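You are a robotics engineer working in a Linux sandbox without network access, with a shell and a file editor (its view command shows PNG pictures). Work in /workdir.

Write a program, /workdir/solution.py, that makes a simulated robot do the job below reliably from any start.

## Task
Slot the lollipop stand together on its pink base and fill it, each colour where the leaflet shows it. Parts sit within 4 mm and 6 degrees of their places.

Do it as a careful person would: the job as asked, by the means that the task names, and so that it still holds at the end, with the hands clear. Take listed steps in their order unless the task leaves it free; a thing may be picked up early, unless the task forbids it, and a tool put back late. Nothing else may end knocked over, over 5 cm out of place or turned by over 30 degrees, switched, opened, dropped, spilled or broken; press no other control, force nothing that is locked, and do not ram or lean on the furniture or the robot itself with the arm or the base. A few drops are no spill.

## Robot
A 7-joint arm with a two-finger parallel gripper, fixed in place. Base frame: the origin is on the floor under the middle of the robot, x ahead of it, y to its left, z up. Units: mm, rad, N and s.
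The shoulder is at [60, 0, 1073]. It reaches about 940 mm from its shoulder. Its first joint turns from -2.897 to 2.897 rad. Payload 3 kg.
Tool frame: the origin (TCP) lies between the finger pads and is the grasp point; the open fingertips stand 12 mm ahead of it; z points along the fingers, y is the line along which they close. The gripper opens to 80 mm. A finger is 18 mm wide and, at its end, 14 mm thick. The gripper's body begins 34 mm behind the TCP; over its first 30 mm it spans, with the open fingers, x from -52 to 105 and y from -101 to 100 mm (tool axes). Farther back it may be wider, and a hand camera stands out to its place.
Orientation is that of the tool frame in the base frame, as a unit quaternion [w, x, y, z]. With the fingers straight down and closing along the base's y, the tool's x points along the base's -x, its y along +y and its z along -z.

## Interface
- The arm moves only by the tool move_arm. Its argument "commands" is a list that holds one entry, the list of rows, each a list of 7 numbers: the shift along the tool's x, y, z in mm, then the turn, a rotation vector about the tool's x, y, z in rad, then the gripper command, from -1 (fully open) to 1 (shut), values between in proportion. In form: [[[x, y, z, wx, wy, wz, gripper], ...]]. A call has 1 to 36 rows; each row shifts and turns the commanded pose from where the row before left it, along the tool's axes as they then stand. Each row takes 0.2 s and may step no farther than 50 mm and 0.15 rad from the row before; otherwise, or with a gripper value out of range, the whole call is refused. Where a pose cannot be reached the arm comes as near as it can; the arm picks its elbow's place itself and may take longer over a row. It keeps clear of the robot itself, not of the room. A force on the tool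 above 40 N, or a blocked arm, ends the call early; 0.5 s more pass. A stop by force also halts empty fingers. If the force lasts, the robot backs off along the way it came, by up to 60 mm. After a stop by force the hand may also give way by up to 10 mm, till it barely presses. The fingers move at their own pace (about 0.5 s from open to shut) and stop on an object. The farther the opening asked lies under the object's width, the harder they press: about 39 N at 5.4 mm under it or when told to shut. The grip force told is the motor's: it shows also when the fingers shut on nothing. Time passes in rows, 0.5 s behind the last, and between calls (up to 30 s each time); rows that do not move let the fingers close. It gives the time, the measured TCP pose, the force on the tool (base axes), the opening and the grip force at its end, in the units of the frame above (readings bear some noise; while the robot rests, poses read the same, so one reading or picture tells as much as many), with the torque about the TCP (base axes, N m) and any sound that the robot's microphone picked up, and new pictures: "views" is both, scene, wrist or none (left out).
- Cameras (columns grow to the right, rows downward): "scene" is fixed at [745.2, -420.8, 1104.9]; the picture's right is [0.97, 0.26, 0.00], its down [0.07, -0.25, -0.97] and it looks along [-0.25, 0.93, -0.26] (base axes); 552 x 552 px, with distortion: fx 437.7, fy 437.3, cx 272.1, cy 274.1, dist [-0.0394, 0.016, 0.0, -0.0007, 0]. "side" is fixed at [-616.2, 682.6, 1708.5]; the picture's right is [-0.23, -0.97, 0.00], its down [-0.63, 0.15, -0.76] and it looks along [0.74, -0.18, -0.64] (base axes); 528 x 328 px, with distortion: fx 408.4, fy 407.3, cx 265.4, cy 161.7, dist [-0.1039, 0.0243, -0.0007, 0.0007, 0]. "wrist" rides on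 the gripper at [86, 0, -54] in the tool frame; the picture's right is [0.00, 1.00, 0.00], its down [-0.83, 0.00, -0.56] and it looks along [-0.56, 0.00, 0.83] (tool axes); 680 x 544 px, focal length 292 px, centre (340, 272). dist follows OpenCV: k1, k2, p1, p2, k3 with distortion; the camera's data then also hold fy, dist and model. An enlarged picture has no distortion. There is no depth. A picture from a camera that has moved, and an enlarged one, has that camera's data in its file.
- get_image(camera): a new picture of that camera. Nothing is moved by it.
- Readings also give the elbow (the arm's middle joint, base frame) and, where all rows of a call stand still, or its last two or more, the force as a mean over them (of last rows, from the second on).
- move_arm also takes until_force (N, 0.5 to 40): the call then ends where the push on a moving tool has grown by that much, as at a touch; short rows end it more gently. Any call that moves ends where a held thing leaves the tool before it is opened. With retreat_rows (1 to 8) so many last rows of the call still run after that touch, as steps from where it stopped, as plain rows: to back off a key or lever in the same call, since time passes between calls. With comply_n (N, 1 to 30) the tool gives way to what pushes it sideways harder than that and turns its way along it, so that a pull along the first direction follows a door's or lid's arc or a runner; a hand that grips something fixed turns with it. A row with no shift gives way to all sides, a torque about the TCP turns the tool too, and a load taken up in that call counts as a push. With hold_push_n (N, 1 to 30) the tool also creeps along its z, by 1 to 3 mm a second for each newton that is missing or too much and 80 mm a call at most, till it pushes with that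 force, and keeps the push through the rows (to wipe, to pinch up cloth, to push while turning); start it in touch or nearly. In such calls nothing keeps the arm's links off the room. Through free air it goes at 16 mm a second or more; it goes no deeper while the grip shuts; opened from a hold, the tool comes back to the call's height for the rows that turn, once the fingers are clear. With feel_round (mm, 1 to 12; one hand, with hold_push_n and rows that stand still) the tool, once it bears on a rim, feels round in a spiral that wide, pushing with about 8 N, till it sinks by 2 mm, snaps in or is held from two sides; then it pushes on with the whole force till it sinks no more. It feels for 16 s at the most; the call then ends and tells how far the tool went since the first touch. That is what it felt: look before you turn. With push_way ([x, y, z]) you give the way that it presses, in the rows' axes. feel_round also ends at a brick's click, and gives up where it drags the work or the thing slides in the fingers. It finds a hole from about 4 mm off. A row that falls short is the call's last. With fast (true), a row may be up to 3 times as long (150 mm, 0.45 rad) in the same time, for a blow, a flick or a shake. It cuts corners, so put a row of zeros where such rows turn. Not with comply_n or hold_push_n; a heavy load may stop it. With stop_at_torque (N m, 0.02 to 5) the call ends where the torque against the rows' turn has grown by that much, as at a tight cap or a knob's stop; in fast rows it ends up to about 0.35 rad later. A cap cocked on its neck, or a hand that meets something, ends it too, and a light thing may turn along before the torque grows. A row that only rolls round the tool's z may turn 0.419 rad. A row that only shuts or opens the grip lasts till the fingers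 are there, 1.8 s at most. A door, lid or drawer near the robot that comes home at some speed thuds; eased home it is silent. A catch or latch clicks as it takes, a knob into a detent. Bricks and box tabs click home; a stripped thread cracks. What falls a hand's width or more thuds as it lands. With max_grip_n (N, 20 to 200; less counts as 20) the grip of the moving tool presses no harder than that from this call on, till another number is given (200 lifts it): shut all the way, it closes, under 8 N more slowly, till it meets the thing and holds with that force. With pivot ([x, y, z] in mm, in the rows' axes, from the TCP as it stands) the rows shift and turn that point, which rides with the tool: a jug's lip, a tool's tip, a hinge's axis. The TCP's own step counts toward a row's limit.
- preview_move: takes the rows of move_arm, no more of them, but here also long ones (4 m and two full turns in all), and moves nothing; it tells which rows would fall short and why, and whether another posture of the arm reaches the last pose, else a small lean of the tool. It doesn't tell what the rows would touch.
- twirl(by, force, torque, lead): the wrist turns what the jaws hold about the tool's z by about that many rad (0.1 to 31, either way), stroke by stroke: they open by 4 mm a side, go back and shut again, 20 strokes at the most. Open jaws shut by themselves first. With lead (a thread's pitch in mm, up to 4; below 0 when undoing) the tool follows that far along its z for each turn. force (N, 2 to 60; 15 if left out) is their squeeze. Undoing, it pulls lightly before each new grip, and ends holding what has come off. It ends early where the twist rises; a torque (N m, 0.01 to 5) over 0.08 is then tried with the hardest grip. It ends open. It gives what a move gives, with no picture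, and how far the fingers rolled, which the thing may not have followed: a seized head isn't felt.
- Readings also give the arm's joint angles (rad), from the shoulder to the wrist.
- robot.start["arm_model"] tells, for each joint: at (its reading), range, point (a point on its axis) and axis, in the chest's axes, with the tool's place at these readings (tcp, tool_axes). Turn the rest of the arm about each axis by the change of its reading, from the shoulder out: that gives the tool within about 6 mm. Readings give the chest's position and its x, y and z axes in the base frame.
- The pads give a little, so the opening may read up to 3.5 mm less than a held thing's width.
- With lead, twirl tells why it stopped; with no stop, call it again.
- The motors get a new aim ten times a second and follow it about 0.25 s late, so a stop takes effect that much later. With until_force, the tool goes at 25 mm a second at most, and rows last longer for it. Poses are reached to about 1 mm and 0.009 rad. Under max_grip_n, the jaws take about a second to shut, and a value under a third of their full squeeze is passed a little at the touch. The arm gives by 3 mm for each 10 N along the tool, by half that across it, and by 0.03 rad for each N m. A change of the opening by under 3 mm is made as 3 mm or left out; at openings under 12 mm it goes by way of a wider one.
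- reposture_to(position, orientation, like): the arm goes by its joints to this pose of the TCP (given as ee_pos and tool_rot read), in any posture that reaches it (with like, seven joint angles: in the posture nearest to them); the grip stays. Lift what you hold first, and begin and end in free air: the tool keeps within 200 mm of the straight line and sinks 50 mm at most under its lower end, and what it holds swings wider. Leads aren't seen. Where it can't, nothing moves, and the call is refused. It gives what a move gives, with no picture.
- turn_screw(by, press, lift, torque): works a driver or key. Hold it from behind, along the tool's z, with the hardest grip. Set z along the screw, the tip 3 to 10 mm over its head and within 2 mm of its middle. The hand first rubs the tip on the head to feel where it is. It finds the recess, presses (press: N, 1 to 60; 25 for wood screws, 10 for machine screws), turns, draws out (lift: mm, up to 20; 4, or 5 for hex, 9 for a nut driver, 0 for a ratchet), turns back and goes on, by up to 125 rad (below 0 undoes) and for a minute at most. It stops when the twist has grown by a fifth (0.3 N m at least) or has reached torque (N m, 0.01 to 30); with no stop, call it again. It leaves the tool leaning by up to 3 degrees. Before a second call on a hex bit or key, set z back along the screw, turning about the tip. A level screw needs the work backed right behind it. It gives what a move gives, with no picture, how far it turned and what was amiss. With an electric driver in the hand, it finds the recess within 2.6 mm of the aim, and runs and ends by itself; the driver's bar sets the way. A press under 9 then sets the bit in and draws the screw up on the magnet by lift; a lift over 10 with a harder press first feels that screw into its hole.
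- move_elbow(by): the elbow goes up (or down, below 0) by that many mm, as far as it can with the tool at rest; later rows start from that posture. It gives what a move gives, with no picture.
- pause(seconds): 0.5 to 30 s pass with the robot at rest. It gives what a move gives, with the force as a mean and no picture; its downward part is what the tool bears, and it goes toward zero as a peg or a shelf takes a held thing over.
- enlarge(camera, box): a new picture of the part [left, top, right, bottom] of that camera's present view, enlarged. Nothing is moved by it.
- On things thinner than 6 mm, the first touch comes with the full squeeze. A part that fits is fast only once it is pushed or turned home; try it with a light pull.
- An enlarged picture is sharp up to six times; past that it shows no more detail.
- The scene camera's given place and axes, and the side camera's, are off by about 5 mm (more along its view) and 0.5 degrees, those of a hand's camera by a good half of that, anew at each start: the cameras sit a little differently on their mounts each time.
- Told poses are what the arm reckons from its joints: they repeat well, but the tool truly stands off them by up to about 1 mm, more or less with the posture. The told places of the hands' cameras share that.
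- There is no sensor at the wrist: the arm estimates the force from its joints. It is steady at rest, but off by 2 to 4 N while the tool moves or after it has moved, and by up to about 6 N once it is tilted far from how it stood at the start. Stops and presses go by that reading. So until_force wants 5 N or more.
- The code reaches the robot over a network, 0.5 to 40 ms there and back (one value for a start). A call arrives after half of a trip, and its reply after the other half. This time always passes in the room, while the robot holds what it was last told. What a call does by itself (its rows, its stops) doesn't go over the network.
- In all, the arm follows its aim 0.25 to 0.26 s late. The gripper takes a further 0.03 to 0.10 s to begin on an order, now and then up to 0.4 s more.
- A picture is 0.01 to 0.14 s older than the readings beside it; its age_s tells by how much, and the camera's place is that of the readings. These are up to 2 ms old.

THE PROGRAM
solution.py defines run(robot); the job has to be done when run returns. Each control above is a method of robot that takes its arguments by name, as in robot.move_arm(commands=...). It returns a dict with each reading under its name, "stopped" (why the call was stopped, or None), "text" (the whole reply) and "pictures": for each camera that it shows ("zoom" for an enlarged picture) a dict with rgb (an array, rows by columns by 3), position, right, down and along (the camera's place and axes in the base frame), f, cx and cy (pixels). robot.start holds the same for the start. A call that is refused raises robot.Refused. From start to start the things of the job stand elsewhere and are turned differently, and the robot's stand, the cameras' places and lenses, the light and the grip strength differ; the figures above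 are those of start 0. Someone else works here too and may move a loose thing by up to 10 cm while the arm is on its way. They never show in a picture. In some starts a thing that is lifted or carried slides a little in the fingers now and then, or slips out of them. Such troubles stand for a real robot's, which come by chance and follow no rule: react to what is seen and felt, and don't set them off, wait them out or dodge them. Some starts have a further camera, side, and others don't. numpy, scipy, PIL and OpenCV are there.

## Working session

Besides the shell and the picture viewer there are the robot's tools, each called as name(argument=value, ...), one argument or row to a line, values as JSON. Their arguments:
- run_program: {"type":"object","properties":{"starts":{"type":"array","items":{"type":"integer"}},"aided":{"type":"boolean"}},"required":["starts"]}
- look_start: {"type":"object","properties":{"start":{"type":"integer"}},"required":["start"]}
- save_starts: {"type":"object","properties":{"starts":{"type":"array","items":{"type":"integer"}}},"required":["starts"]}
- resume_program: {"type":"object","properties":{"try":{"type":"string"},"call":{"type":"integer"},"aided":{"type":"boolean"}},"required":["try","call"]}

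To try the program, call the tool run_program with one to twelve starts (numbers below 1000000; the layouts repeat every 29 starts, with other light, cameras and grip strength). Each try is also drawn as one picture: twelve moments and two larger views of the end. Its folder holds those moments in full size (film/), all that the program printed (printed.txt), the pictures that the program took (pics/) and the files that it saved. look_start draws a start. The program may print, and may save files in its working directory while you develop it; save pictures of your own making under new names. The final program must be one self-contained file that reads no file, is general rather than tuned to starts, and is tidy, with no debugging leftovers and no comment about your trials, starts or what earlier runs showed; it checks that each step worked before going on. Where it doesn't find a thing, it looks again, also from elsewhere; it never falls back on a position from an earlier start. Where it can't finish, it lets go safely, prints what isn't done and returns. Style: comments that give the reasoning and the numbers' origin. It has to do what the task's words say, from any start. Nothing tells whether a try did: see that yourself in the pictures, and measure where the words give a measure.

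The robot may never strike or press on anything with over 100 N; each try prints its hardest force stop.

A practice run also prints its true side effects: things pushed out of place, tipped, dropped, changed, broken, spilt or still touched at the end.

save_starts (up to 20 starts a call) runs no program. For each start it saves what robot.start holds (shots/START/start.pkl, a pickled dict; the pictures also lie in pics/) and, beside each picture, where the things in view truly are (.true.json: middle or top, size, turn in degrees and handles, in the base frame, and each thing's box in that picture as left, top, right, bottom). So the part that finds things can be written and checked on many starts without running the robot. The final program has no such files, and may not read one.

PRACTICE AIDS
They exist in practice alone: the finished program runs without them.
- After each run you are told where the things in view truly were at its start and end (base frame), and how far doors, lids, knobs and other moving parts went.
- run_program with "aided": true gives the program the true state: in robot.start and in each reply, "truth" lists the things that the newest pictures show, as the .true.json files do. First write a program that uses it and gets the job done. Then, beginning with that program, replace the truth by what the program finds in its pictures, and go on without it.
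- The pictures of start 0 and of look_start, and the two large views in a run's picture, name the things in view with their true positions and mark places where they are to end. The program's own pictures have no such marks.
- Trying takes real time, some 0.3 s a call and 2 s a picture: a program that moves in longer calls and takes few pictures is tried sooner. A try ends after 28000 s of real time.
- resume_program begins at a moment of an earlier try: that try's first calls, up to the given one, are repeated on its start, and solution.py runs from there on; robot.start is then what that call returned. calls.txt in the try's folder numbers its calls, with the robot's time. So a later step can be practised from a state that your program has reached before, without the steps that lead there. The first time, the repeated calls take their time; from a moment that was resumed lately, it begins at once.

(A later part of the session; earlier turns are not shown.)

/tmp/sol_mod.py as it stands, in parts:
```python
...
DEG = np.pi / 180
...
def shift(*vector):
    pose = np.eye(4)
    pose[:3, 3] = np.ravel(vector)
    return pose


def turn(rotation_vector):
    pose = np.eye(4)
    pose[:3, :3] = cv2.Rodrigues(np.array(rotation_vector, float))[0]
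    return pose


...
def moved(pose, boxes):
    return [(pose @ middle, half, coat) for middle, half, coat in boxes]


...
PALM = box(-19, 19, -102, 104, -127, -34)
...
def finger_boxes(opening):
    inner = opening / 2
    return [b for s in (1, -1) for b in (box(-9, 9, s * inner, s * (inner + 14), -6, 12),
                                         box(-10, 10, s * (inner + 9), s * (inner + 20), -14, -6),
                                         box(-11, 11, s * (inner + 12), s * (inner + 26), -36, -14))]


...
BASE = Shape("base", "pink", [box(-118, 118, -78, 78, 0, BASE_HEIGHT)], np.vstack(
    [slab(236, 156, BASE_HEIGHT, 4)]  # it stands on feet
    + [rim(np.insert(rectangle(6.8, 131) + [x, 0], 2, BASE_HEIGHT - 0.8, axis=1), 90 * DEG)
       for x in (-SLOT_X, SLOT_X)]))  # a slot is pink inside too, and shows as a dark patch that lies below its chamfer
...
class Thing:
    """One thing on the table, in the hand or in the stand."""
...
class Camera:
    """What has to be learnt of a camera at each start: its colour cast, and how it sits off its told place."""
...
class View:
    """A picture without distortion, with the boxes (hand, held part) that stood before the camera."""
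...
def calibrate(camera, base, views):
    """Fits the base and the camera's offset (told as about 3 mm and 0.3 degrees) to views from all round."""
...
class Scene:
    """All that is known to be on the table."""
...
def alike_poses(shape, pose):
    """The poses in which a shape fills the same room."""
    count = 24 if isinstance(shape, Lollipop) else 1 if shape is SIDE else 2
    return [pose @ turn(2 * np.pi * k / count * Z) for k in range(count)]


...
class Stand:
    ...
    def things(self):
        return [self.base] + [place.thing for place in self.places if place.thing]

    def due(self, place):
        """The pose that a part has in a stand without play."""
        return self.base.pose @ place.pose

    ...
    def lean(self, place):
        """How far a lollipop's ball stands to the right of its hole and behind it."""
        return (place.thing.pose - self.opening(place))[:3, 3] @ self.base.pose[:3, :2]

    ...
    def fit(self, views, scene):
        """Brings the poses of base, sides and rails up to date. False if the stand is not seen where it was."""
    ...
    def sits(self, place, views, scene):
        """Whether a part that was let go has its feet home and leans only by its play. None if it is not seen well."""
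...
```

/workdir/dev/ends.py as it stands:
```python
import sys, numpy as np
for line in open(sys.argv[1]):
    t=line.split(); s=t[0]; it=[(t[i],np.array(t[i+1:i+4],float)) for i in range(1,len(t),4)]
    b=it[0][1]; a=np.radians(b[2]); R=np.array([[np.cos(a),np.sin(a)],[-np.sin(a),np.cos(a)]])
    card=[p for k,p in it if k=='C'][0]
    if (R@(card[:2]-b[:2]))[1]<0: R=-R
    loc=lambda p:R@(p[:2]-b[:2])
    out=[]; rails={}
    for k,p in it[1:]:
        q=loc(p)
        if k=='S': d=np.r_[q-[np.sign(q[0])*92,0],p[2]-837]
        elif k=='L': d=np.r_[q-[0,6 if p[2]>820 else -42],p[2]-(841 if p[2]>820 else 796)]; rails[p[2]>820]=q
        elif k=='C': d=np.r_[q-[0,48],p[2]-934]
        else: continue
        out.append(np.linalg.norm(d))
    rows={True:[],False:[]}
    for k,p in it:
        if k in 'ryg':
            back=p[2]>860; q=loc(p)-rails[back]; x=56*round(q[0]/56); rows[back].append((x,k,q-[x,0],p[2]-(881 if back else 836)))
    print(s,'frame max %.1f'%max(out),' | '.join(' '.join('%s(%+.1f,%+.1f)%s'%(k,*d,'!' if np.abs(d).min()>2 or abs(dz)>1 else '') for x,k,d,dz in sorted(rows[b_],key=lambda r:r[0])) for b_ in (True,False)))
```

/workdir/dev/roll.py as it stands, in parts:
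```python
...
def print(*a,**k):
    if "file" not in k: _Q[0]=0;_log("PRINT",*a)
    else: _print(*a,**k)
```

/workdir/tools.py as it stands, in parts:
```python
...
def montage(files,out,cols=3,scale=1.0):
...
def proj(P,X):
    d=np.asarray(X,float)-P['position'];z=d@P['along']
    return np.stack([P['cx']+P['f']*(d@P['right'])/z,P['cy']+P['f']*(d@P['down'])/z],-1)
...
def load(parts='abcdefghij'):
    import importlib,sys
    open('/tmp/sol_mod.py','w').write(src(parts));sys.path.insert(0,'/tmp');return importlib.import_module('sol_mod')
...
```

run_program(
  starts=[2001,2002,2003,2004,2005,2006,2007,2008,2009,2010,2011,2012],
)

```text
start 2001: the program ran to its end; ended at 700 s after 510 calls; force stops 0; side effects: none; picture: runs/047_start2001/film.png
truly, at the start (base frame, mm): stand base middle [501.0, 665.0, 752.0], turned -142.0 degrees; stepped side middle [229.0, 790.0, 833.0], turned -31.0 degrees; stepped side middle [320.0, 787.0, 833.0], turned 149.0 degrees; drilled rail middle [182.0, 617.0, 751.0], turned -21.0 degrees; drilled rail middle [372.0, 390.0, 751.0], turned 115.0 degrees; header card middle [240.0, 732.0, 792.0], turned -31.0 degrees; red lollipop middle [503.0, 303.0, 748.0], turned -5.0 degrees; yellow lollipop middle [704.0, 412.0, 748.0], turned -129.0 degrees; green lollipop middle [438.0, 458.0, 748.0], turned -178.0 degrees; green lollipop middle [580.0, 201.0, 748.0], turned -98.0 degrees; red lollipop middle [597.0, 572.0, 748.0], turned 46.0 degrees; yellow lollipop middle [527.0, 427.0, 748.0], turned 100.0 degrees; drilled block middle [608.0, 325.0, 754.0], turned -45.0 degrees
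truly, at the end (base frame, mm): stand base middle [501.0, 665.0, 752.0], turned -142.0 degrees; stepped side middle [428.0, 608.0, 837.0], turned 128.0 degrees; stepped side middle [572.0, 722.0, 837.0], turned 128.0 degrees; drilled rail middle [496.0, 671.0, 841.0], turned -142.0 degrees; drilled rail middle [526.0, 633.0, 796.0], turned 38.0 degrees; header card middle [470.0, 702.0, 934.0], turned 38.0 degrees; red lollipop middle [494.0, 673.0, 881.0], turned 179.0 degrees; yellow lollipop middle [524.0, 635.0, 836.0], turned 180.0 degrees; green lollipop middle [450.0, 638.0, 881.0], turned 174.0 degrees; green lollipop middle [567.0, 670.0, 836.0], turned -176.0 degrees; red lollipop middle [480.0, 599.0, 836.0], turned 175.0 degrees; yellow lollipop middle [542.0, 703.0, 881.0], turned -146.0 degrees; drilled block middle [608.0, 325.0, 754.0], turned -45.0 degrees; leaflet middle [874.0, 514.0, 873.0], turned -51.0 degrees

start 2002: the program ran to its end; ended at 1083 s after 702 calls; force stops 0; side effects: none; picture: runs/047_start2002/film.png
truly, at the start (base frame, mm): stand base middle [283.0, 536.0, 752.0], turned -48.0 degrees; stepped side middle [91.0, 779.0, 833.0], turned -11.0 degrees; stepped side middle [178.0, 808.0, 833.0], turned 169.0 degrees; drilled rail middle [-17.0, 590.0, 751.0], turned 132.0 degrees; drilled rail middle [272.0, 247.0, 751.0], turned -58.0 degrees; header card middle [122.0, 729.0, 792.0], turned -11.0 degrees; red lollipop middle [612.0, 358.0, 748.0], turned 59.0 degrees; yellow lollipop middle [76.0, 490.0, 748.0], turned 35.0 degrees; green lollipop middle [497.0, 340.0, 748.0], turned -172.0 degrees; green lollipop middle [212.0, 436.0, 748.0], turned -132.0 degrees; red lollipop middle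 [505.0, 452.0, 748.0], turned 58.0 degrees; yellow lollipop middle [445.0, 149.0, 748.0], turned -84.0 degrees; drilled block middle [396.0, 325.0, 754.0], turned -45.0 degrees
truly, at the end (base frame, mm): stand base middle [283.0, 536.0, 752.0], turned -48.0 degrees; stepped side middle [222.0, 605.0, 837.0], turned 42.0 degrees; stepped side middle [346.0, 469.0, 837.0], turned 42.0 degrees; drilled rail middle [289.0, 542.0, 841.0], turned 132.0 degrees; drilled rail middle [253.0, 509.0, 796.0], turned 132.0 degrees; header card middle [320.0, 570.0, 934.0], turned -48.0 degrees; red lollipop middle [291.0, 544.0, 881.0], turned 132.0 degrees; yellow lollipop middle [256.0, 511.0, 836.0], turned 82.0 degrees; green lollipop middle [293.0, 470.0, 836.0], turned -147.0 degrees; green lollipop middle [253.0, 585.0, 881.0], turned -121.0 degrees; red lollipop middle [218.0, 552.0, 836.0], turned 40.0 degrees; yellow lollipop middle [328.0, 502.0, 881.0], turned 107.0 degrees; drilled block middle [397.0, 327.0, 754.0], turned -46.0 degrees; leaflet middle [622.0, 606.0, 873.0], turned -48.0 degrees
Trying again: the rail is not where it was
Trying again: the rail has slipped out
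Trying again: the rail has slipped out
Trying again: the yellow lollipop has slipped out

start 2003: the program ran to its end; ended at 684 s after 500 calls; force stops 0; side effects: none; picture: runs/047_start2003/film.png
truly, at the start (base frame, mm): stand base middle [400.0, 499.0, 752.0], turned -46.0 degrees; stepped side middle [210.0, 765.0, 833.0], turned -28.0 degrees; stepped side middle [301.0, 767.0, 833.0], turned 152.0 degrees; drilled rail middle [124.0, 619.0, 751.0], turned -21.0 degrees; drilled rail middle [291.0, 383.0, 751.0], turned -43.0 degrees; header card middle [225.0, 707.0, 792.0], turned -28.0 degrees; red lollipop middle [585.0, 464.0, 748.0], turned 95.0 degrees; yellow lollipop middle [616.0, 117.0, 749.0], turned 8.0 degrees; green lollipop middle [691.0, 333.0, 748.0], turned -141.0 degrees; green lollipop middle [389.0, 246.0, 748.0], turned 93.0 degrees; red lollipop middle [624.0, 412.0, 748.0], turned -76.0 degrees; yellow lollipop middle [511.0, 185.0, 748.0], turned -15.0 degrees
truly, at the end (base frame, mm): stand base middle [400.0, 499.0, 752.0], turned -46.0 degrees; stepped side middle [336.0, 566.0, 837.0], turned 44.0 degrees; stepped side middle [465.0, 434.0, 837.0], turned 44.0 degrees; drilled rail middle [405.0, 504.0, 841.0], turned -46.0 degrees; drilled rail middle [370.0, 471.0, 796.0], turned -46.0 degrees; header card middle [435.0, 533.0, 934.0], turned -46.0 degrees; red lollipop middle [406.0, 508.0, 881.0], turned 143.0 degrees; yellow lollipop middle [372.0, 473.0, 836.0], turned -83.0 degrees; green lollipop middle [411.0, 433.0, 836.0], turned 180.0 degrees; green lollipop middle [369.0, 546.0, 881.0], turned 164.0 degrees; red lollipop middle [333.0, 514.0, 836.0], turned 152.0 degrees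; yellow lollipop middle [446.0, 467.0, 881.0], turned 177.0 degrees; drilled block middle [573.0, 290.0, 754.0], turned -45.0 degrees; leaflet middle [767.0, 500.0, 873.0], turned -46.0 degrees
Trying again: the yellow lollipop is not where it was

start 2004: the program ran to its end; ended at 872 s after 605 calls; force stops 0; side effects: none; picture: runs/047_start2004/film.png
truly, at the start (base frame, mm): stand base middle [578.0, 456.0, 752.0], turned -44.0 degrees; stepped side middle [333.0, 643.0, 833.0], turned -13.0 degrees; stepped side middle [421.0, 668.0, 833.0], turned 167.0 degrees; drilled rail middle [221.0, 539.0, 751.0], turned 130.0 degrees; drilled rail middle [503.0, 335.0, 751.0], turned -41.0 degrees; header card middle [362.0, 591.0, 792.0], turned -13.0 degrees; red lollipop middle [671.0, 141.0, 748.0], turned 43.0 degrees; yellow lollipop middle [485.0, 247.0, 749.0], turned 17.0 degrees; green lollipop middle [867.0, 148.0, 748.0], turned 134.0 degrees; green lollipop middle [847.0, 233.0, 748.0], turned 173.0 degrees; red lollipop middle [588.0, 157.0, 748.0], turned 41.0 degrees; yellow lollipop middle [730.0, 370.0, 748.0], turned -74.0 degrees; drilled block middle [714.0, 219.0, 754.0], turned -45.0 degrees
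truly, at the end (base frame, mm): stand base middle [578.0, 456.0, 752.0], turned -44.0 degrees; stepped side middle [512.0, 520.0, 837.0], turned 46.0 degrees; stepped side middle [645.0, 393.0, 837.0], turned 46.0 degrees; drilled rail middle [583.0, 461.0, 841.0], turned 136.0 degrees; drilled rail middle [550.0, 426.0, 796.0], turned -44.0 degrees; header card middle [612.0, 491.0, 934.0], turned 136.0 degrees; red lollipop middle [509.0, 464.0, 836.0], turned 78.0 degrees; yellow lollipop middle [625.0, 425.0, 881.0], turned -79.0 degrees; green lollipop middle [588.0, 387.0, 836.0], turned 163.0 degrees; green lollipop middle [545.0, 502.0, 881.0], turned 127.0 degrees; red lollipop middle [585.0, 464.0, 881.0], turned 105.0 degrees; yellow lollipop middle [549.0, 425.0, 836.0], turned 115.0 degrees; drilled block middle [714.0, 219.0, 754.0], turned -45.0 degrees
Trying again: the yellow lollipop is not where it was

start 2005: the program ran to its end; ended at 774 s after 537 calls; force stops 0; side effects: none; picture: runs/047_start2005/film.png
truly, at the start (base frame, mm): stand base middle [399.0, 555.0, 752.0], turned -47.0 degrees; stepped side middle [172.0, 763.0, 833.0], turned -45.0 degrees; stepped side middle [260.0, 738.0, 833.0], turned 135.0 degrees; drilled rail middle [41.0, 733.0, 751.0], turned 145.0 degrees; drilled rail middle [193.0, 548.0, 751.0], turned 148.0 degrees; header card middle [169.0, 703.0, 792.0], turned -45.0 degrees; red lollipop middle [604.0, 455.0, 748.0], turned -160.0 degrees; yellow lollipop middle [612.0, 325.0, 793.0], turned -19.0 degrees; green lollipop middle [267.0, 405.0, 749.0], turned -38.0 degrees; green lollipop middle [615.0, 208.0, 748.0], turned 110.0 degrees; red lollipop middle [593.0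, 204.0, 749.0], turned 34.0 degrees; yellow lollipop middle [335.0, 345.0, 748.0], turned -100.0 degrees; drilled block middle [544.0, 341.0, 754.0], turned -36.0 degrees
truly, at the end (base frame, mm): stand base middle [399.0, 555.0, 752.0], turned -47.0 degrees; stepped side middle [336.0, 623.0, 837.0], turned 43.0 degrees; stepped side middle [462.0, 488.0, 837.0], turned 43.0 degrees; drilled rail middle [404.0, 560.0, 841.0], turned 133.0 degrees; drilled rail middle [369.0, 527.0, 796.0], turned 133.0 degrees; header card middle [435.0, 588.0, 934.0], turned -47.0 degrees; red lollipop middle [406.0, 563.0, 881.0], turned 118.0 degrees; yellow lollipop middle [443.0, 522.0, 881.0], turned -6.0 degrees; green lollipop middle [408.0, 489.0, 836.0], turned 59.0 degrees; green lollipop middle [368.0, 603.0, 881.0], turned 134.0 degrees; red lollipop middle [332.0, 571.0, 836.0], turned 74.0 degrees; yellow lollipop middle [371.0, 530.0, 836.0], turned 155.0 degrees; drilled block middle [544.0, 341.0, 754.0], turned -36.0 degrees; leaflet middle [762.0, 527.0, 873.0], turned -46.0 degrees
Trying again: the red lollipop had to be pushed into the open
Trying again: the green lollipop is not where it was

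start 2006: the program ran to its end; ended at 894 s after 599 calls; force stops 0; side effects: none; picture: runs/047_start2006/film.png
truly, at the start (base frame, mm): stand base middle [553.0, 371.0, 752.0], turned -49.0 degrees; stepped side middle [315.0, 567.0, 833.0], turned -29.0 degrees; stepped side middle [406.0, 566.0, 833.0], turned 151.0 degrees; drilled rail middle [191.0, 486.0, 751.0], turned -60.0 degrees; drilled rail middle [458.0, 268.0, 751.0], turned -48.0 degrees; header card middle [328.0, 509.0, 792.0], turned -29.0 degrees; red lollipop middle [728.0, 258.0, 748.0], turned 53.0 degrees; yellow lollipop middle [782.0, 267.0, 748.0], turned 84.0 degrees; green lollipop middle [324.0, 323.0, 748.0], turned -130.0 degrees; green lollipop middle [561.0, 117.0, 748.0], turned 15.0 degrees; red lollipop middle [912.0, 50.0, 748.0], turned 161.0 degrees; yellow lollipop middle [728.0, -21.0, 748.0], turned 0.0 degrees; panel holder middle [349.0, 547.0, 753.0], turned -29.0 degrees
truly, at the end (base frame, mm): stand base middle [553.0, 371.0, 752.0], turned -49.0 degrees; stepped side middle [494.0, 442.0, 837.0], turned 41.0 degrees; stepped side middle [614.0, 302.0, 837.0], turned 41.0 degrees; drilled rail middle [559.0, 376.0, 841.0], turned 131.0 degrees; drilled rail middle [522.0, 344.0, 796.0], turned 131.0 degrees; header card middle [591.0, 403.0, 934.0], turned 131.0 degrees; red lollipop middle [488.0, 388.0, 836.0], turned 81.0 degrees; yellow lollipop middle [525.0, 346.0, 836.0], turned -163.0 degrees; green lollipop middle [525.0, 421.0, 881.0], turned 86.0 degrees; green lollipop middle [561.0, 304.0, 836.0], turned -156.0 degrees; red lollipop middle [561.0, 379.0, 881.0], turned 142.0 degrees; yellow lollipop middle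 [597.0, 337.0, 881.0], turned 171.0 degrees; leaflet middle [864.0, 392.0, 873.0], turned -42.0 degrees; drilled block middle [714.0, 148.0, 754.0], turned -45.0 degrees
Trying again: the yellow lollipop has slipped out
Trying again: the yellow lollipop had to be pushed into the open

start 2007: the program ran to its end; ended at 732 s after 517 calls; force stops 0; side effects: none; picture: runs/047_start2007/film.png
truly, at the start (base frame, mm): stand base middle [524.0, 496.0, 752.0], turned -38.0 degrees; stepped side middle [297.0, 711.0, 833.0], turned -20.0 degrees; stepped side middle [387.0, 724.0, 833.0], turned 160.0 degrees; drilled rail middle [194.0, 584.0, 751.0], turned 143.0 degrees; drilled rail middle [396.0, 430.0, 751.0], turned -49.0 degrees; header card middle [319.0, 655.0, 792.0], turned -20.0 degrees; red lollipop middle [680.0, 360.0, 748.0], turned -162.0 degrees; yellow lollipop middle [419.0, 290.0, 748.0], turned -61.0 degrees; green lollipop middle [575.0, 152.0, 748.0], turned -144.0 degrees; green lollipop middle [692.0, 69.0, 748.0], turned 128.0 degrees; red lollipop middle [538.0, 261.0, 748.0], turned -77.0 degrees; yellow lollipop middle [762.0, 422.0, 748.0], turned -123.0 degrees; panel holder middle [334.0, 697.0, 753.0], turned -20.0 degrees
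truly, at the end (base frame, mm): stand base middle [524.0, 497.0, 752.0], turned -38.0 degrees; stepped side middle [452.0, 554.0, 837.0], turned 52.0 degrees; stepped side middle [597.0, 440.0, 837.0], turned 52.0 degrees; drilled rail middle [529.0, 502.0, 841.0], turned -38.0 degrees; drilled rail middle [499.0, 464.0, 796.0], turned 142.0 degrees; header card middle [554.0, 536.0, 934.0], turned 142.0 degrees; red lollipop middle [457.0, 501.0, 836.0], turned 107.0 degrees; yellow lollipop middle [502.0, 467.0, 836.0], turned 95.0 degrees; green lollipop middle [487.0, 539.0, 881.0], turned 95.0 degrees; green lollipop middle [545.0, 433.0, 836.0], turned -154.0 degrees; red lollipop middle [531.0, 504.0, 881.0], turned 112.0 degrees; yellow lollipop middle [575.0, 470.0, 881.0], turned -178.0 degrees; leaflet middle [838.0, 536.0, 873.0], turned -46.0 degrees; drilled block middle [679.0, 255.0, 754.0], turned -45.0 degrees

start 2008: the program ran to its end; ended at 903 s after 603 calls; force stops 0; side effects: none; picture: runs/047_start2008/film.png
truly, at the start (base frame, mm): stand base middle [559.0, 361.0, 752.0], turned -45.0 degrees; stepped side middle [377.0, 610.0, 833.0], turned -70.0 degrees; stepped side middle [447.0, 550.0, 833.0], turned 110.0 degrees; drilled rail middle [283.0, 435.0, 751.0], turned -54.0 degrees; drilled rail middle [441.0, 213.0, 751.0], turned 138.0 degrees; header card middle [350.0, 557.0, 792.0], turned -70.0 degrees; red lollipop middle [824.0, 206.0, 748.0], turned 140.0 degrees; yellow lollipop middle [668.0, 456.0, 748.0], turned -73.0 degrees; green lollipop middle [899.0, 137.0, 748.0], turned 100.0 degrees; green lollipop middle [450.0, 290.0, 748.0], turned -147.0 degrees; red lollipop middle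 [821.0, 21.0, 748.0], turned 124.0 degrees; yellow lollipop middle [560.0, 124.0, 748.0], turned 144.0 degrees; drilled block middle [714.0, 148.0, 754.0], turned -45.0 degrees
truly, at the end (base frame, mm): stand base middle [559.0, 361.0, 752.0], turned -45.0 degrees; stepped side middle [494.0, 426.0, 837.0], turned 45.0 degrees; stepped side middle [624.0, 296.0, 837.0], turned 45.0 degrees; drilled rail middle [564.0, 366.0, 841.0], turned -45.0 degrees; drilled rail middle [530.0, 332.0, 796.0], turned -45.0 degrees; header card middle [593.0, 395.0, 934.0], turned 135.0 degrees; red lollipop middle [567.0, 368.0, 881.0], turned 150.0 degrees; yellow lollipop middle [607.0, 327.0, 881.0], turned 109.0 degrees; green lollipop middle [571.0, 295.0, 836.0], turned 163.0 degrees; green lollipop middle [527.0, 407.0, 881.0], turned 98.0 degrees; red lollipop middle [493.0, 373.0, 836.0], turned 105.0 degrees; yellow lollipop middle [533.0, 333.0, 836.0], turned 87.0 degrees; drilled block middle [714.0, 148.0, 754.0], turned -45.0 degrees; leaflet middle [947.0, 350.0, 873.0], turned -42.0 degrees

start 2009: the program ran to its end; ended at 730 s after 531 calls; force stops 0; side effects: none; picture: runs/047_start2009/film.png
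truly, at the start (base frame, mm): stand base middle [433.0, 566.0, 752.0], turned 36.0 degrees; stepped side middle [163.0, 697.0, 833.0], turned -42.0 degrees; stepped side middle [252.0, 677.0, 833.0], turned 138.0 degrees; drilled rail middle [57.0, 590.0, 751.0], turned 141.0 degrees; drilled rail middle [310.0, 314.0, 751.0], turned -41.0 degrees; header card middle [163.0, 638.0, 792.0], turned -42.0 degrees; red lollipop middle [592.0, 334.0, 748.0], turned 62.0 degrees; yellow lollipop middle [570.0, 97.0, 748.0], turned 131.0 degrees; green lollipop middle [480.0, 170.0, 749.0], turned -17.0 degrees; green lollipop middle [502.0, 430.0, 748.0], turned 140.0 degrees; red lollipop middle [413.0, 185.0, 748.0], turned 120.0 degrees; yellow lollipop middle [523.0, 108.0, 748.0], turned 176.0 degrees; drilled block middle [537.0, 255.0, 754.0], turned -45.0 degrees; panel holder middle [192.0, 671.0, 753.0], turned -42.0 degrees
truly, at the end (base frame, mm): stand base middle [433.0, 566.0, 752.0], turned 36.0 degrees; stepped side middle [358.0, 513.0, 837.0], turned 126.0 degrees; stepped side middle [507.0, 621.0, 837.0], turned 126.0 degrees; drilled rail middle [429.0, 572.0, 841.0], turned 36.0 degrees; drilled rail middle [457.0, 533.0, 796.0], turned -144.0 degrees; header card middle [404.0, 606.0, 934.0], turned -144.0 degrees; red lollipop middle [429.0, 575.0, 881.0], turned -176.0 degrees; yellow lollipop middle [477.0, 602.0, 881.0], turned -157.0 degrees; green lollipop middle [382.0, 542.0, 881.0], turned -178.0 degrees; green lollipop middle [501.0, 569.0, 836.0], turned -142.0 degrees; red lollipop middle [410.0, 504.0, 836.0], turned -158.0 degrees; yellow lollipop middle [456.0, 536.0, 836.0], turned -166.0 degrees; leaflet middle [796.0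, 564.0, 873.0], turned -46.0 degrees; drilled block middle [537.0, 255.0, 754.0], turned -45.0 degrees
Trying again: the card has slid in the fingers

start 2010: the program ran to its end; ended at 966 s after 645 calls; force stops 0; side effects: none; picture: runs/047_start2010/film.png
truly, at the start (base frame, mm): stand base middle [508.0, 601.0, 752.0], turned 52.0 degrees; stepped side middle [215.0, 724.0, 833.0], turned -13.0 degrees; stepped side middle [303.0, 749.0, 833.0], turned 167.0 degrees; drilled rail middle [146.0, 552.0, 751.0], turned 154.0 degrees; drilled rail middle [419.0, 414.0, 751.0], turned -25.0 degrees; header card middle [244.0, 672.0, 792.0], turned -13.0 degrees; red lollipop middle [714.0, 289.0, 748.0], turned -160.0 degrees; yellow lollipop middle [805.0, 173.0, 748.0], turned -124.0 degrees; green lollipop middle [483.0, 236.0, 748.0], turned 40.0 degrees; green lollipop middle [553.0, 428.0, 748.0], turned 28.0 degrees; red lollipop middle [620.0, 354.0, 748.0], turned 68.0 degrees; yellow lollipop middle [604.0, 99.0, 748.0], turned -80.0 degrees
truly, at the end (base frame, mm): stand base middle [508.0, 601.0, 752.0], turned 52.0 degrees; stepped side middle [451.0, 529.0, 837.0], turned 142.0 degrees; stepped side middle [564.0, 673.0, 837.0], turned 142.0 degrees; drilled rail middle [541.0, 575.0, 796.0], turned 52.0 degrees; drilled rail middle [503.0, 605.0, 841.0], turned 52.0 degrees; header card middle [470.0, 631.0, 934.0], turned -128.0 degrees; red lollipop middle [504.0, 533.0, 836.0], turned -164.0 degrees; yellow lollipop middle [538.0, 578.0, 836.0], turned -175.0 degrees; green lollipop middle [466.0, 563.0, 881.0], turned -144.0 degrees; green lollipop middle [573.0, 622.0, 836.0], turned -165.0 degrees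; red lollipop middle [500.0, 607.0, 881.0], turned -162.0 degrees; yellow lollipop middle [534.0, 651.0, 881.0], turned -160.0 degrees; leaflet middle [861.0, 383.0, 873.0], turned -39.0 degrees
Trying again: the yellow lollipop is not where it was
Trying again: the yellow lollipop is not where it was
Trying again: the green lollipop is not where it was

start 2011: the program ran to its end; ended at 684 s after 500 calls; force stops 0; side effects: none; picture: runs/047_start2011/film.png
truly, at the start (base frame, mm): stand base middle [452.0, 605.0, 752.0], turned 46.0 degrees; stepped side middle [122.0, 717.0, 833.0], turned -48.0 degrees; stepped side middle [208.0, 687.0, 833.0], turned 132.0 degrees; drilled rail middle [-13.0, 645.0, 751.0], turned 148.0 degrees; drilled rail middle [279.0, 384.0, 751.0], turned -13.0 degrees; header card middle [116.0, 658.0, 792.0], turned -48.0 degrees; red lollipop middle [601.0, 108.0, 748.0], turned 117.0 degrees; yellow lollipop middle [457.0, 371.0, 748.0], turned -71.0 degrees; green lollipop middle [634.0, 324.0, 748.0], turned -179.0 degrees; green lollipop middle [459.0, 412.0, 748.0], turned -42.0 degrees; red lollipop middle [744.0, 222.0, 748.0], turned -175.0 degrees; yellow lollipop middle [410.0, 199.0, 748.0], turned -100.0 degrees; drilled block middle [536.0, 273.0, 754.0], turned -51.0 degrees
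truly, at the end (base frame, mm): stand base middle [452.0, 605.0, 752.0], turned 46.0 degrees; stepped side middle [387.0, 540.0, 837.0], turned 136.0 degrees; stepped side middle [516.0, 672.0, 837.0], turned 136.0 degrees; drilled rail middle [447.0, 611.0, 841.0], turned -134.0 degrees; drilled rail middle [481.0, 577.0, 796.0], turned -134.0 degrees; header card middle [418.0, 639.0, 934.0], turned -134.0 degrees; red lollipop middle [439.0, 539.0, 836.0], turned -126.0 degrees; yellow lollipop middle [480.0, 580.0, 836.0], turned -134.0 degrees; green lollipop middle [518.0, 619.0, 836.0], turned 169.0 degrees; green lollipop middle [410.0, 569.0, 881.0], turned -135.0 degrees; red lollipop middle [446.0, 607.0, 881.0], turned -172.0 degrees; yellow lollipop middle [488.0, 648.0, 881.0], turned -177.0 degrees; leaflet middle [791.0, 434.0, 873.0], turned -52.0 degrees; drilled block middle [536.0, 273.0, 754.0], turned -51.0 degrees

start 2012: the program ran to its end; ended at 825 s after 558 calls; force stops 0; side effects: none; picture: runs/047_start2012/film.png
truly, at the start (base frame, mm): stand base middle [453.0, 467.0, 752.0], turned -45.0 degrees; stepped side middle [210.0, 729.0, 833.0], turned -15.0 degrees; stepped side middle [299.0, 751.0, 833.0], turned 165.0 degrees; drilled rail middle [70.0, 654.0, 751.0], turned 147.0 degrees; drilled rail middle [304.0, 406.0, 751.0], turned -45.0 degrees; header card middle [237.0, 676.0, 792.0], turned -15.0 degrees; red lollipop middle [572.0, 110.0, 748.0], turned 150.0 degrees; yellow lollipop middle [397.0, 201.0, 745.0], turned 147.0 degrees; green lollipop middle [516.0, 611.0, 748.0], turned 152.0 degrees; green lollipop middle [756.0, 191.0, 748.0], turned 74.0 degrees; red lollipop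 middle [716.0, 326.0, 748.0], turned -136.0 degrees; yellow lollipop middle [638.0, 422.0, 748.0], turned 81.0 degrees; drilled block middle [608.0, 255.0, 754.0], turned -45.0 degrees
truly, at the end (base frame, mm): stand base middle [453.0, 467.0, 752.0], turned -45.0 degrees; stepped side middle [388.0, 532.0, 837.0], turned 45.0 degrees; stepped side middle [518.0, 402.0, 837.0], turned 45.0 degrees; drilled rail middle [457.0, 472.0, 841.0], turned 135.0 degrees; drilled rail middle [423.0, 438.0, 796.0], turned -45.0 degrees; header card middle [488.0, 501.0, 934.0], turned -45.0 degrees; red lollipop middle [386.0, 479.0, 836.0], turned 108.0 degrees; yellow lollipop middle [499.0, 435.0, 881.0], turned 169.0 degrees; green lollipop middle [420.0, 514.0, 881.0], turned 111.0 degrees; green lollipop middle [466.0, 400.0, 836.0], turned -151.0 degrees; red lollipop middle [460.0, 474.0, 881.0], turned 120.0 degrees; yellow lollipop middle [426.0, 440.0, 836.0], turned 97.0 degrees; drilled block middle [608.0, 255.0, 754.0], turned -45.0 degrees
```

```bash
cd /workdir && cat > ends/047.txt <<'EOF'
2001 B 501 665 -142 S 428 608 837 S 572 722 837 L 496 671 841 L 526 633 796 C 470 702 934 r 494 673 881 y 524 635 836 g 450 638 881 g 567 670 836 r 480 599 836 y 542 703 881
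2002 B 283 536 -48 S 222 605 837 S 346 469 837 L 289 542 841 L 253 509 796 C 320 570 934 r 291 544 881 y 256 511 836 g 293 470 836 g 253 585 881 r 218 552 836 y 328 502 881
2003 B 400 499 -46 S 336 566 837 S 465 434 837 L 405 504 841 L 370 471 796 C 435 533 934 r 406 508 881 y 372 473 836 g 411 433 836 g 369 546 881 r 333 514 836 y 446 467 881
2004 B 578 456 -44 S 512 520 837 S 645 393 837 L 583 461 841 L 550 426 796 C 612 491 934 r 509 464 836 y 625 425 881 g 588 387 836 g 545 502 881 r 585 464 881 y 549 425 836
2005 B 399 555 -47 S 336 623 837 S 462 488 837 L 404 560 841 L 369 527 796 C 435 588 934 r 406 563 881 y 443 522 881 g 408 489 836 g 368 603 881 r 332 571 836 y 371 530 836
2006 B 553 371 -49 S 494 442 837 S 614 302 837 L 559 376 841 L 522 344 796 C 591 403 934 r 488 388 836 y 525 346 836 g 525 421 881 g 561 304 836 r 561 379 881 y 597 337 881
2007 B 524 497 -38 S 452 554 837 S 597 440 837 L 529 502 841 L 499 464 796 C 554 536 934 r 457 501 836 y 502 467 836 g 487 539 881 g 545 433 836 r 531 504 881 y 575 470 881
2008 B 559 361 -45 S 494 426 837 S 624 296 837 L 564 366 841 L 530 332 796 C 593 395 934 r 567 368 881 y 607 327 881 g 571 295 836 g 527 407 881 r 493 373 836 y 533 333 836
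2009 B 433 566 36 S 358 513 837 S 507 621 837 L 429 572 841 L 457 533 796 C 404 606 934 r 429 575 881 y 477 602 881 g 382 542 881 g 501 569 836 r 410 504 836 y 456 536 836
2010 B 508 601 52 S 451 529 837 S 564 673 837 L 541 575 796 L 503 605 841 C 470 631 934 r 504 533 836 y 538 578 836 g 466 563 881 g 573 622 836 r 500 607 881 y 534 651 881
2011 B 452 605 46 S 387 540 837 S 516 672 837 L 447 611 841 L 481 577 796 C 418 639 934 r 439 539 836 y 480 580 836 g 518 619 836 g 410 569 881 r 446 607 881 y 488 648 881
2012 B 453 467 -45 S 388 532 837 S 518 402 837 L 457 472 841 L 423 438 796 C 488 501 934 r 386 479 836 y 499 435 881 g 420 514 881 g 466 400 836 r 460 474 881 y 426 440 836
EOF
python3 dev/ends.py ends/047.txt; python3 - <<'EOF'
import cv2,glob,json,numpy as np
from tools import montage,proj
ims=[]
for line in open('ends/047.txt'):
    t=line.split(); f=sorted(glob.glob(f'runs/047_start{t[0]}/pics/*_wrist.json'))[-2]
    P={k:np.array(v) for k,v in json.load(open(f)).items()}
    u,v=proj(P,[float(t[2]),float(t[3]),850]).astype(int)+150
    im=np.pad(cv2.imread(f[:-4]+'png'),((150,150),(150,150),(0,0)))[v-140:v+140,u-150:u+150][::-1,::-1].copy()
    cv2.putText(im,t[0],(3,16),0,.6,(0,255,255),2); ims.append(im)
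montage(ims,'v/m.png',4)
EOF
```

```text
2001 frame max 1.8 g(-0.6,+2.3) r(-0.3,+2.8) y(-0.1,-3.1) | r(-1.2,+1.5) y(-0.3,+2.8) g(-0.9,+3.9)
2002 frame max 2.5 g(-0.0,+2.0) r(-0.1,+2.8) y(-0.2,+2.2) | r(+0.6,+2.8) y(+0.5,+3.6) g(-0.3,+3.6)
2003 frame max 1.6 g(+0.8,+3.3) r(-2.2,+3.5)! y(-0.9,+3.8) | r(-0.6,+3.3) y(-0.0,+2.8) g(-0.2,+3.1)
2004 frame max 1.2 g(+0.2,+3.1) r(-0.6,+3.5) y(-0.8,+3.3) | r(+0.1,-1.1) y(-0.0,-1.4) g(-1.6,-1.7)
2005 frame max 1.1 g(-0.0,+3.0) r(-0.8,+3.5) y(-1.6,+2.6) | r(-1.4,+2.9) y(-0.8,+3.5) g(-1.6,+2.6)
2006 frame max 2.1 g(-0.3,+3.9) r(-1.0,+3.5) y(-1.6,+3.1) | r(+0.5,+3.2) y(+0.5,+3.6) g(-0.2,+3.2)
2007 frame max 1.3 g(+0.1,+3.3) r(+0.3,+2.8) y(-0.1,+3.1) | r(+0.1,+3.3) y(+0.5,+4.2) g(-0.7,+3.9)
2008 frame max 1.1 g(+0.8,+2.8) r(+0.7,+3.5) y(+2.0,+2.8) | r(+0.8,+2.8) y(+1.4,+2.8) g(-0.8,+2.8)
2009 frame max 1.4 g(+0.3,+3.4) r(+1.8,+2.4) y(+0.5,-3.9) | r(+0.9,+4.2) y(+1.0,+3.0) g(+0.8,+3.3)
2010 frame max 0.8 g(+0.1,+3.3) r(-0.3,+3.6) y(-0.7,+3.9) | r(+0.1,+3.3) y(+0.5,+4.2) g(+0.7,+3.7)
2011 frame max 2.0 g(+0.1,-2.6) r(-3.6,-2.1)! y(-0.9,-3.8) | r(-0.5,+3.8) y(+1.5,+2.8) g(-0.1,+2.6)
2012 frame max 1.1 g(+0.1,+3.5) r(+0.7,+3.5) y(-0.1,+3.5) | r(+0.8,+2.8) y(+0.7,+3.5) g(+1.3,+3.5)
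```

View /workdir/v/m.png

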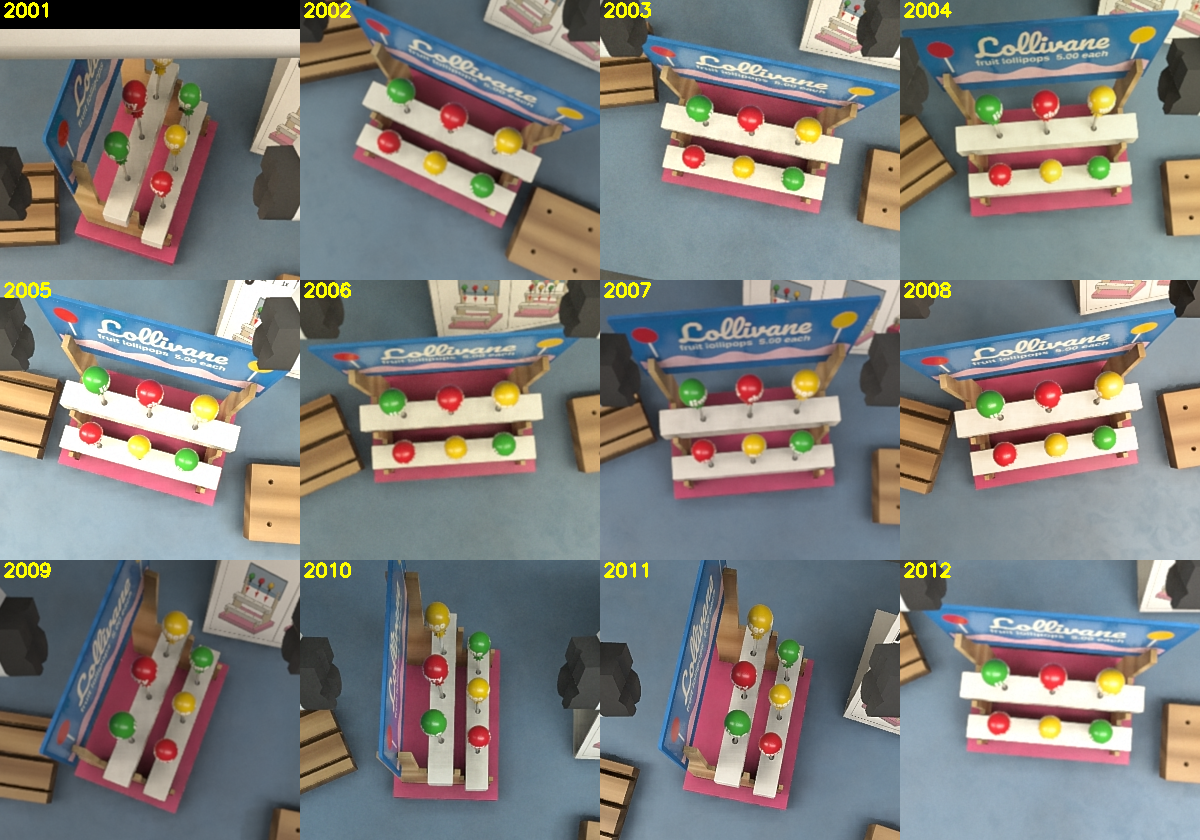

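```bash
cd /workdir && cat > dev/tilts.py <<'EOF'
import sys; sys.path.insert(0,'/workdir')
from tools import *
M=load()
from sol_mod import *
run=sys.argv[1]
for line in open(f'/workdir/ends/{run}.txt'):
    t=line.split(); d=f'/workdir/runs/{run}_start{t[0]}'
    it=[(t[i],np.array(t[i+1:i+4],float)) for i in range(1,len(t),4)]
    b=it[0][1]; card=[p for k,p in it if k=='C'][0]
    cam=Camera()
    def view(f):
        P=json.load(open(f)); P['rgb']=cv2.imread(f[:-4]+'png')[...,::-1].copy()
        v=View(P,cam)
        c2t=np.eye(4); c2t[:3,3]=[86,0,-54]; c2t[:3,:3]=Rotation.from_matrix(np.c_[[0,1,0],[-.83,0,-.56],[-.56,0,.83]]).as_matrix()
        v.screens=moved(v.told@inv(c2t),[PALM,*finger_boxes(80)]); return v
    fs=sorted(glob.glob(d+'/pics/*_wrist.json'))
    pose=max(alike_poses(BASE,shift(b[0],b[1],740)@turn(b[2]*DEG*Z)),key=lambda p:p[:2,1]@(card[:2]-b[:2]))
    base=Thing(BASE,pose); vs=[view(f) for f in fs[2:10]]
    for _ in range(2): f=calibrate(cam,base,vs); base.pose=f.pose
    if not f.good: cam.offset=np.eye(4); base.pose=pose
    st=Stand(base,(['green','red','yellow'],['red','yellow','green']))
    sc=Scene(); sc.things=[base]; sc.table_height=740
    for p in st.places: p.thing=Thing(p.shape,st.due(p)); sc.things.append(p.thing)
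    vs=[view(f) for f in fs[-3:]]; st.fit(vs,sc); out=[]
    for p in st.places[5:]:
        st.sits(p,vs,sc); r=st.sits(p,vs,sc); l=st.lean(p); out.append('%s%s(%+.1f,%+.1f)%s'%(p.name[0],p.name.split()[-2][0],*l,'' if r else '?'))
    print(t[0],'' if f.good else 'uncal',*out)
EOF
OMP_NUM_THREADS=1 python3 dev/tilts.py 047
```

```text
2001  yb(+0.7,-6.0) rb(+0.3,+6.2) gb(-0.7,+6.6) gf(-0.2,+5.4) yf(+0.7,+6.1) rf(-1.3,+4.5)
2002  gb(+1.0,+5.7) rb(+0.6,+4.7) yb(+0.5,+4.6) rf(+1.6,+8.0) yf(+1.5,+5.4) gf(+0.8,+7.3)
2003  gb(+2.2,+5.8) rb(-2.5,+6.3) yb(-1.3,+6.0) rf(-1.0,+7.0) yf(+0.2,+6.4) gf(+0.7,+5.3)
2004  yb(-1.2,+5.3) rb(-0.2,+5.5) gb(-0.1,+5.7) gf(-1.7,-3.7) yf(+1.2,-3.9) rf(+0.3,-2.1)
2005  gb(+0.6,+5.8) rb(-1.0,+6.4) yb(-1.5,+6.2) rf(-0.1,+6.9) yf(-0.1,+6.1) gf(-1.3,+6.2)
2006  yb(-1.9,+6.6) rb(-0.5,+7.3) gb(+0.4,+5.5) gf(+0.1,+6.8) yf(+2.1,+6.4) rf(-0.3,+5.9)
2007  yb(-0.4,+5.7) rb(-0.1,+6.0) gb(-0.2,+6.2) gf(-1.2,+6.1) yf(+1.0,+6.9) rf(+0.1,+6.0)
2008  yb(+2.1,+6.0) rb(+0.5,+6.9) gb(+1.4,+5.7) gf(-1.8,+6.1) yf(+1.2,+6.7) rf(+1.4,+6.2)
2009  yb(-0.4,-6.8) rb(+2.5,+5.8) gb(+0.4,+5.5) gf(+1.2,+5.6) yf(+0.9,+6.2) rf(-0.0,+6.8)
2010  yb(-1.0,+5.7) rb(-0.1,+5.5) gb(+0.1,+6.1) gf(+0.7,+6.0) yf(+0.6,+6.0) rf(-0.3,+4.2)
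2011  yb(-0.6,-6.3) rb(-5.3,-1.5) gb(+0.4,-5.5) gf(+0.2,+5.7) yf(+1.2,+5.5) rf(-0.9,+5.9)
2012  gb(+0.6,+5.5) yb(-0.9,+6.2) rb(+0.1,+7.5) rf(+0.9,+6.7) gf(+0.6,+7.2) yf(+1.2,+6.7)
```

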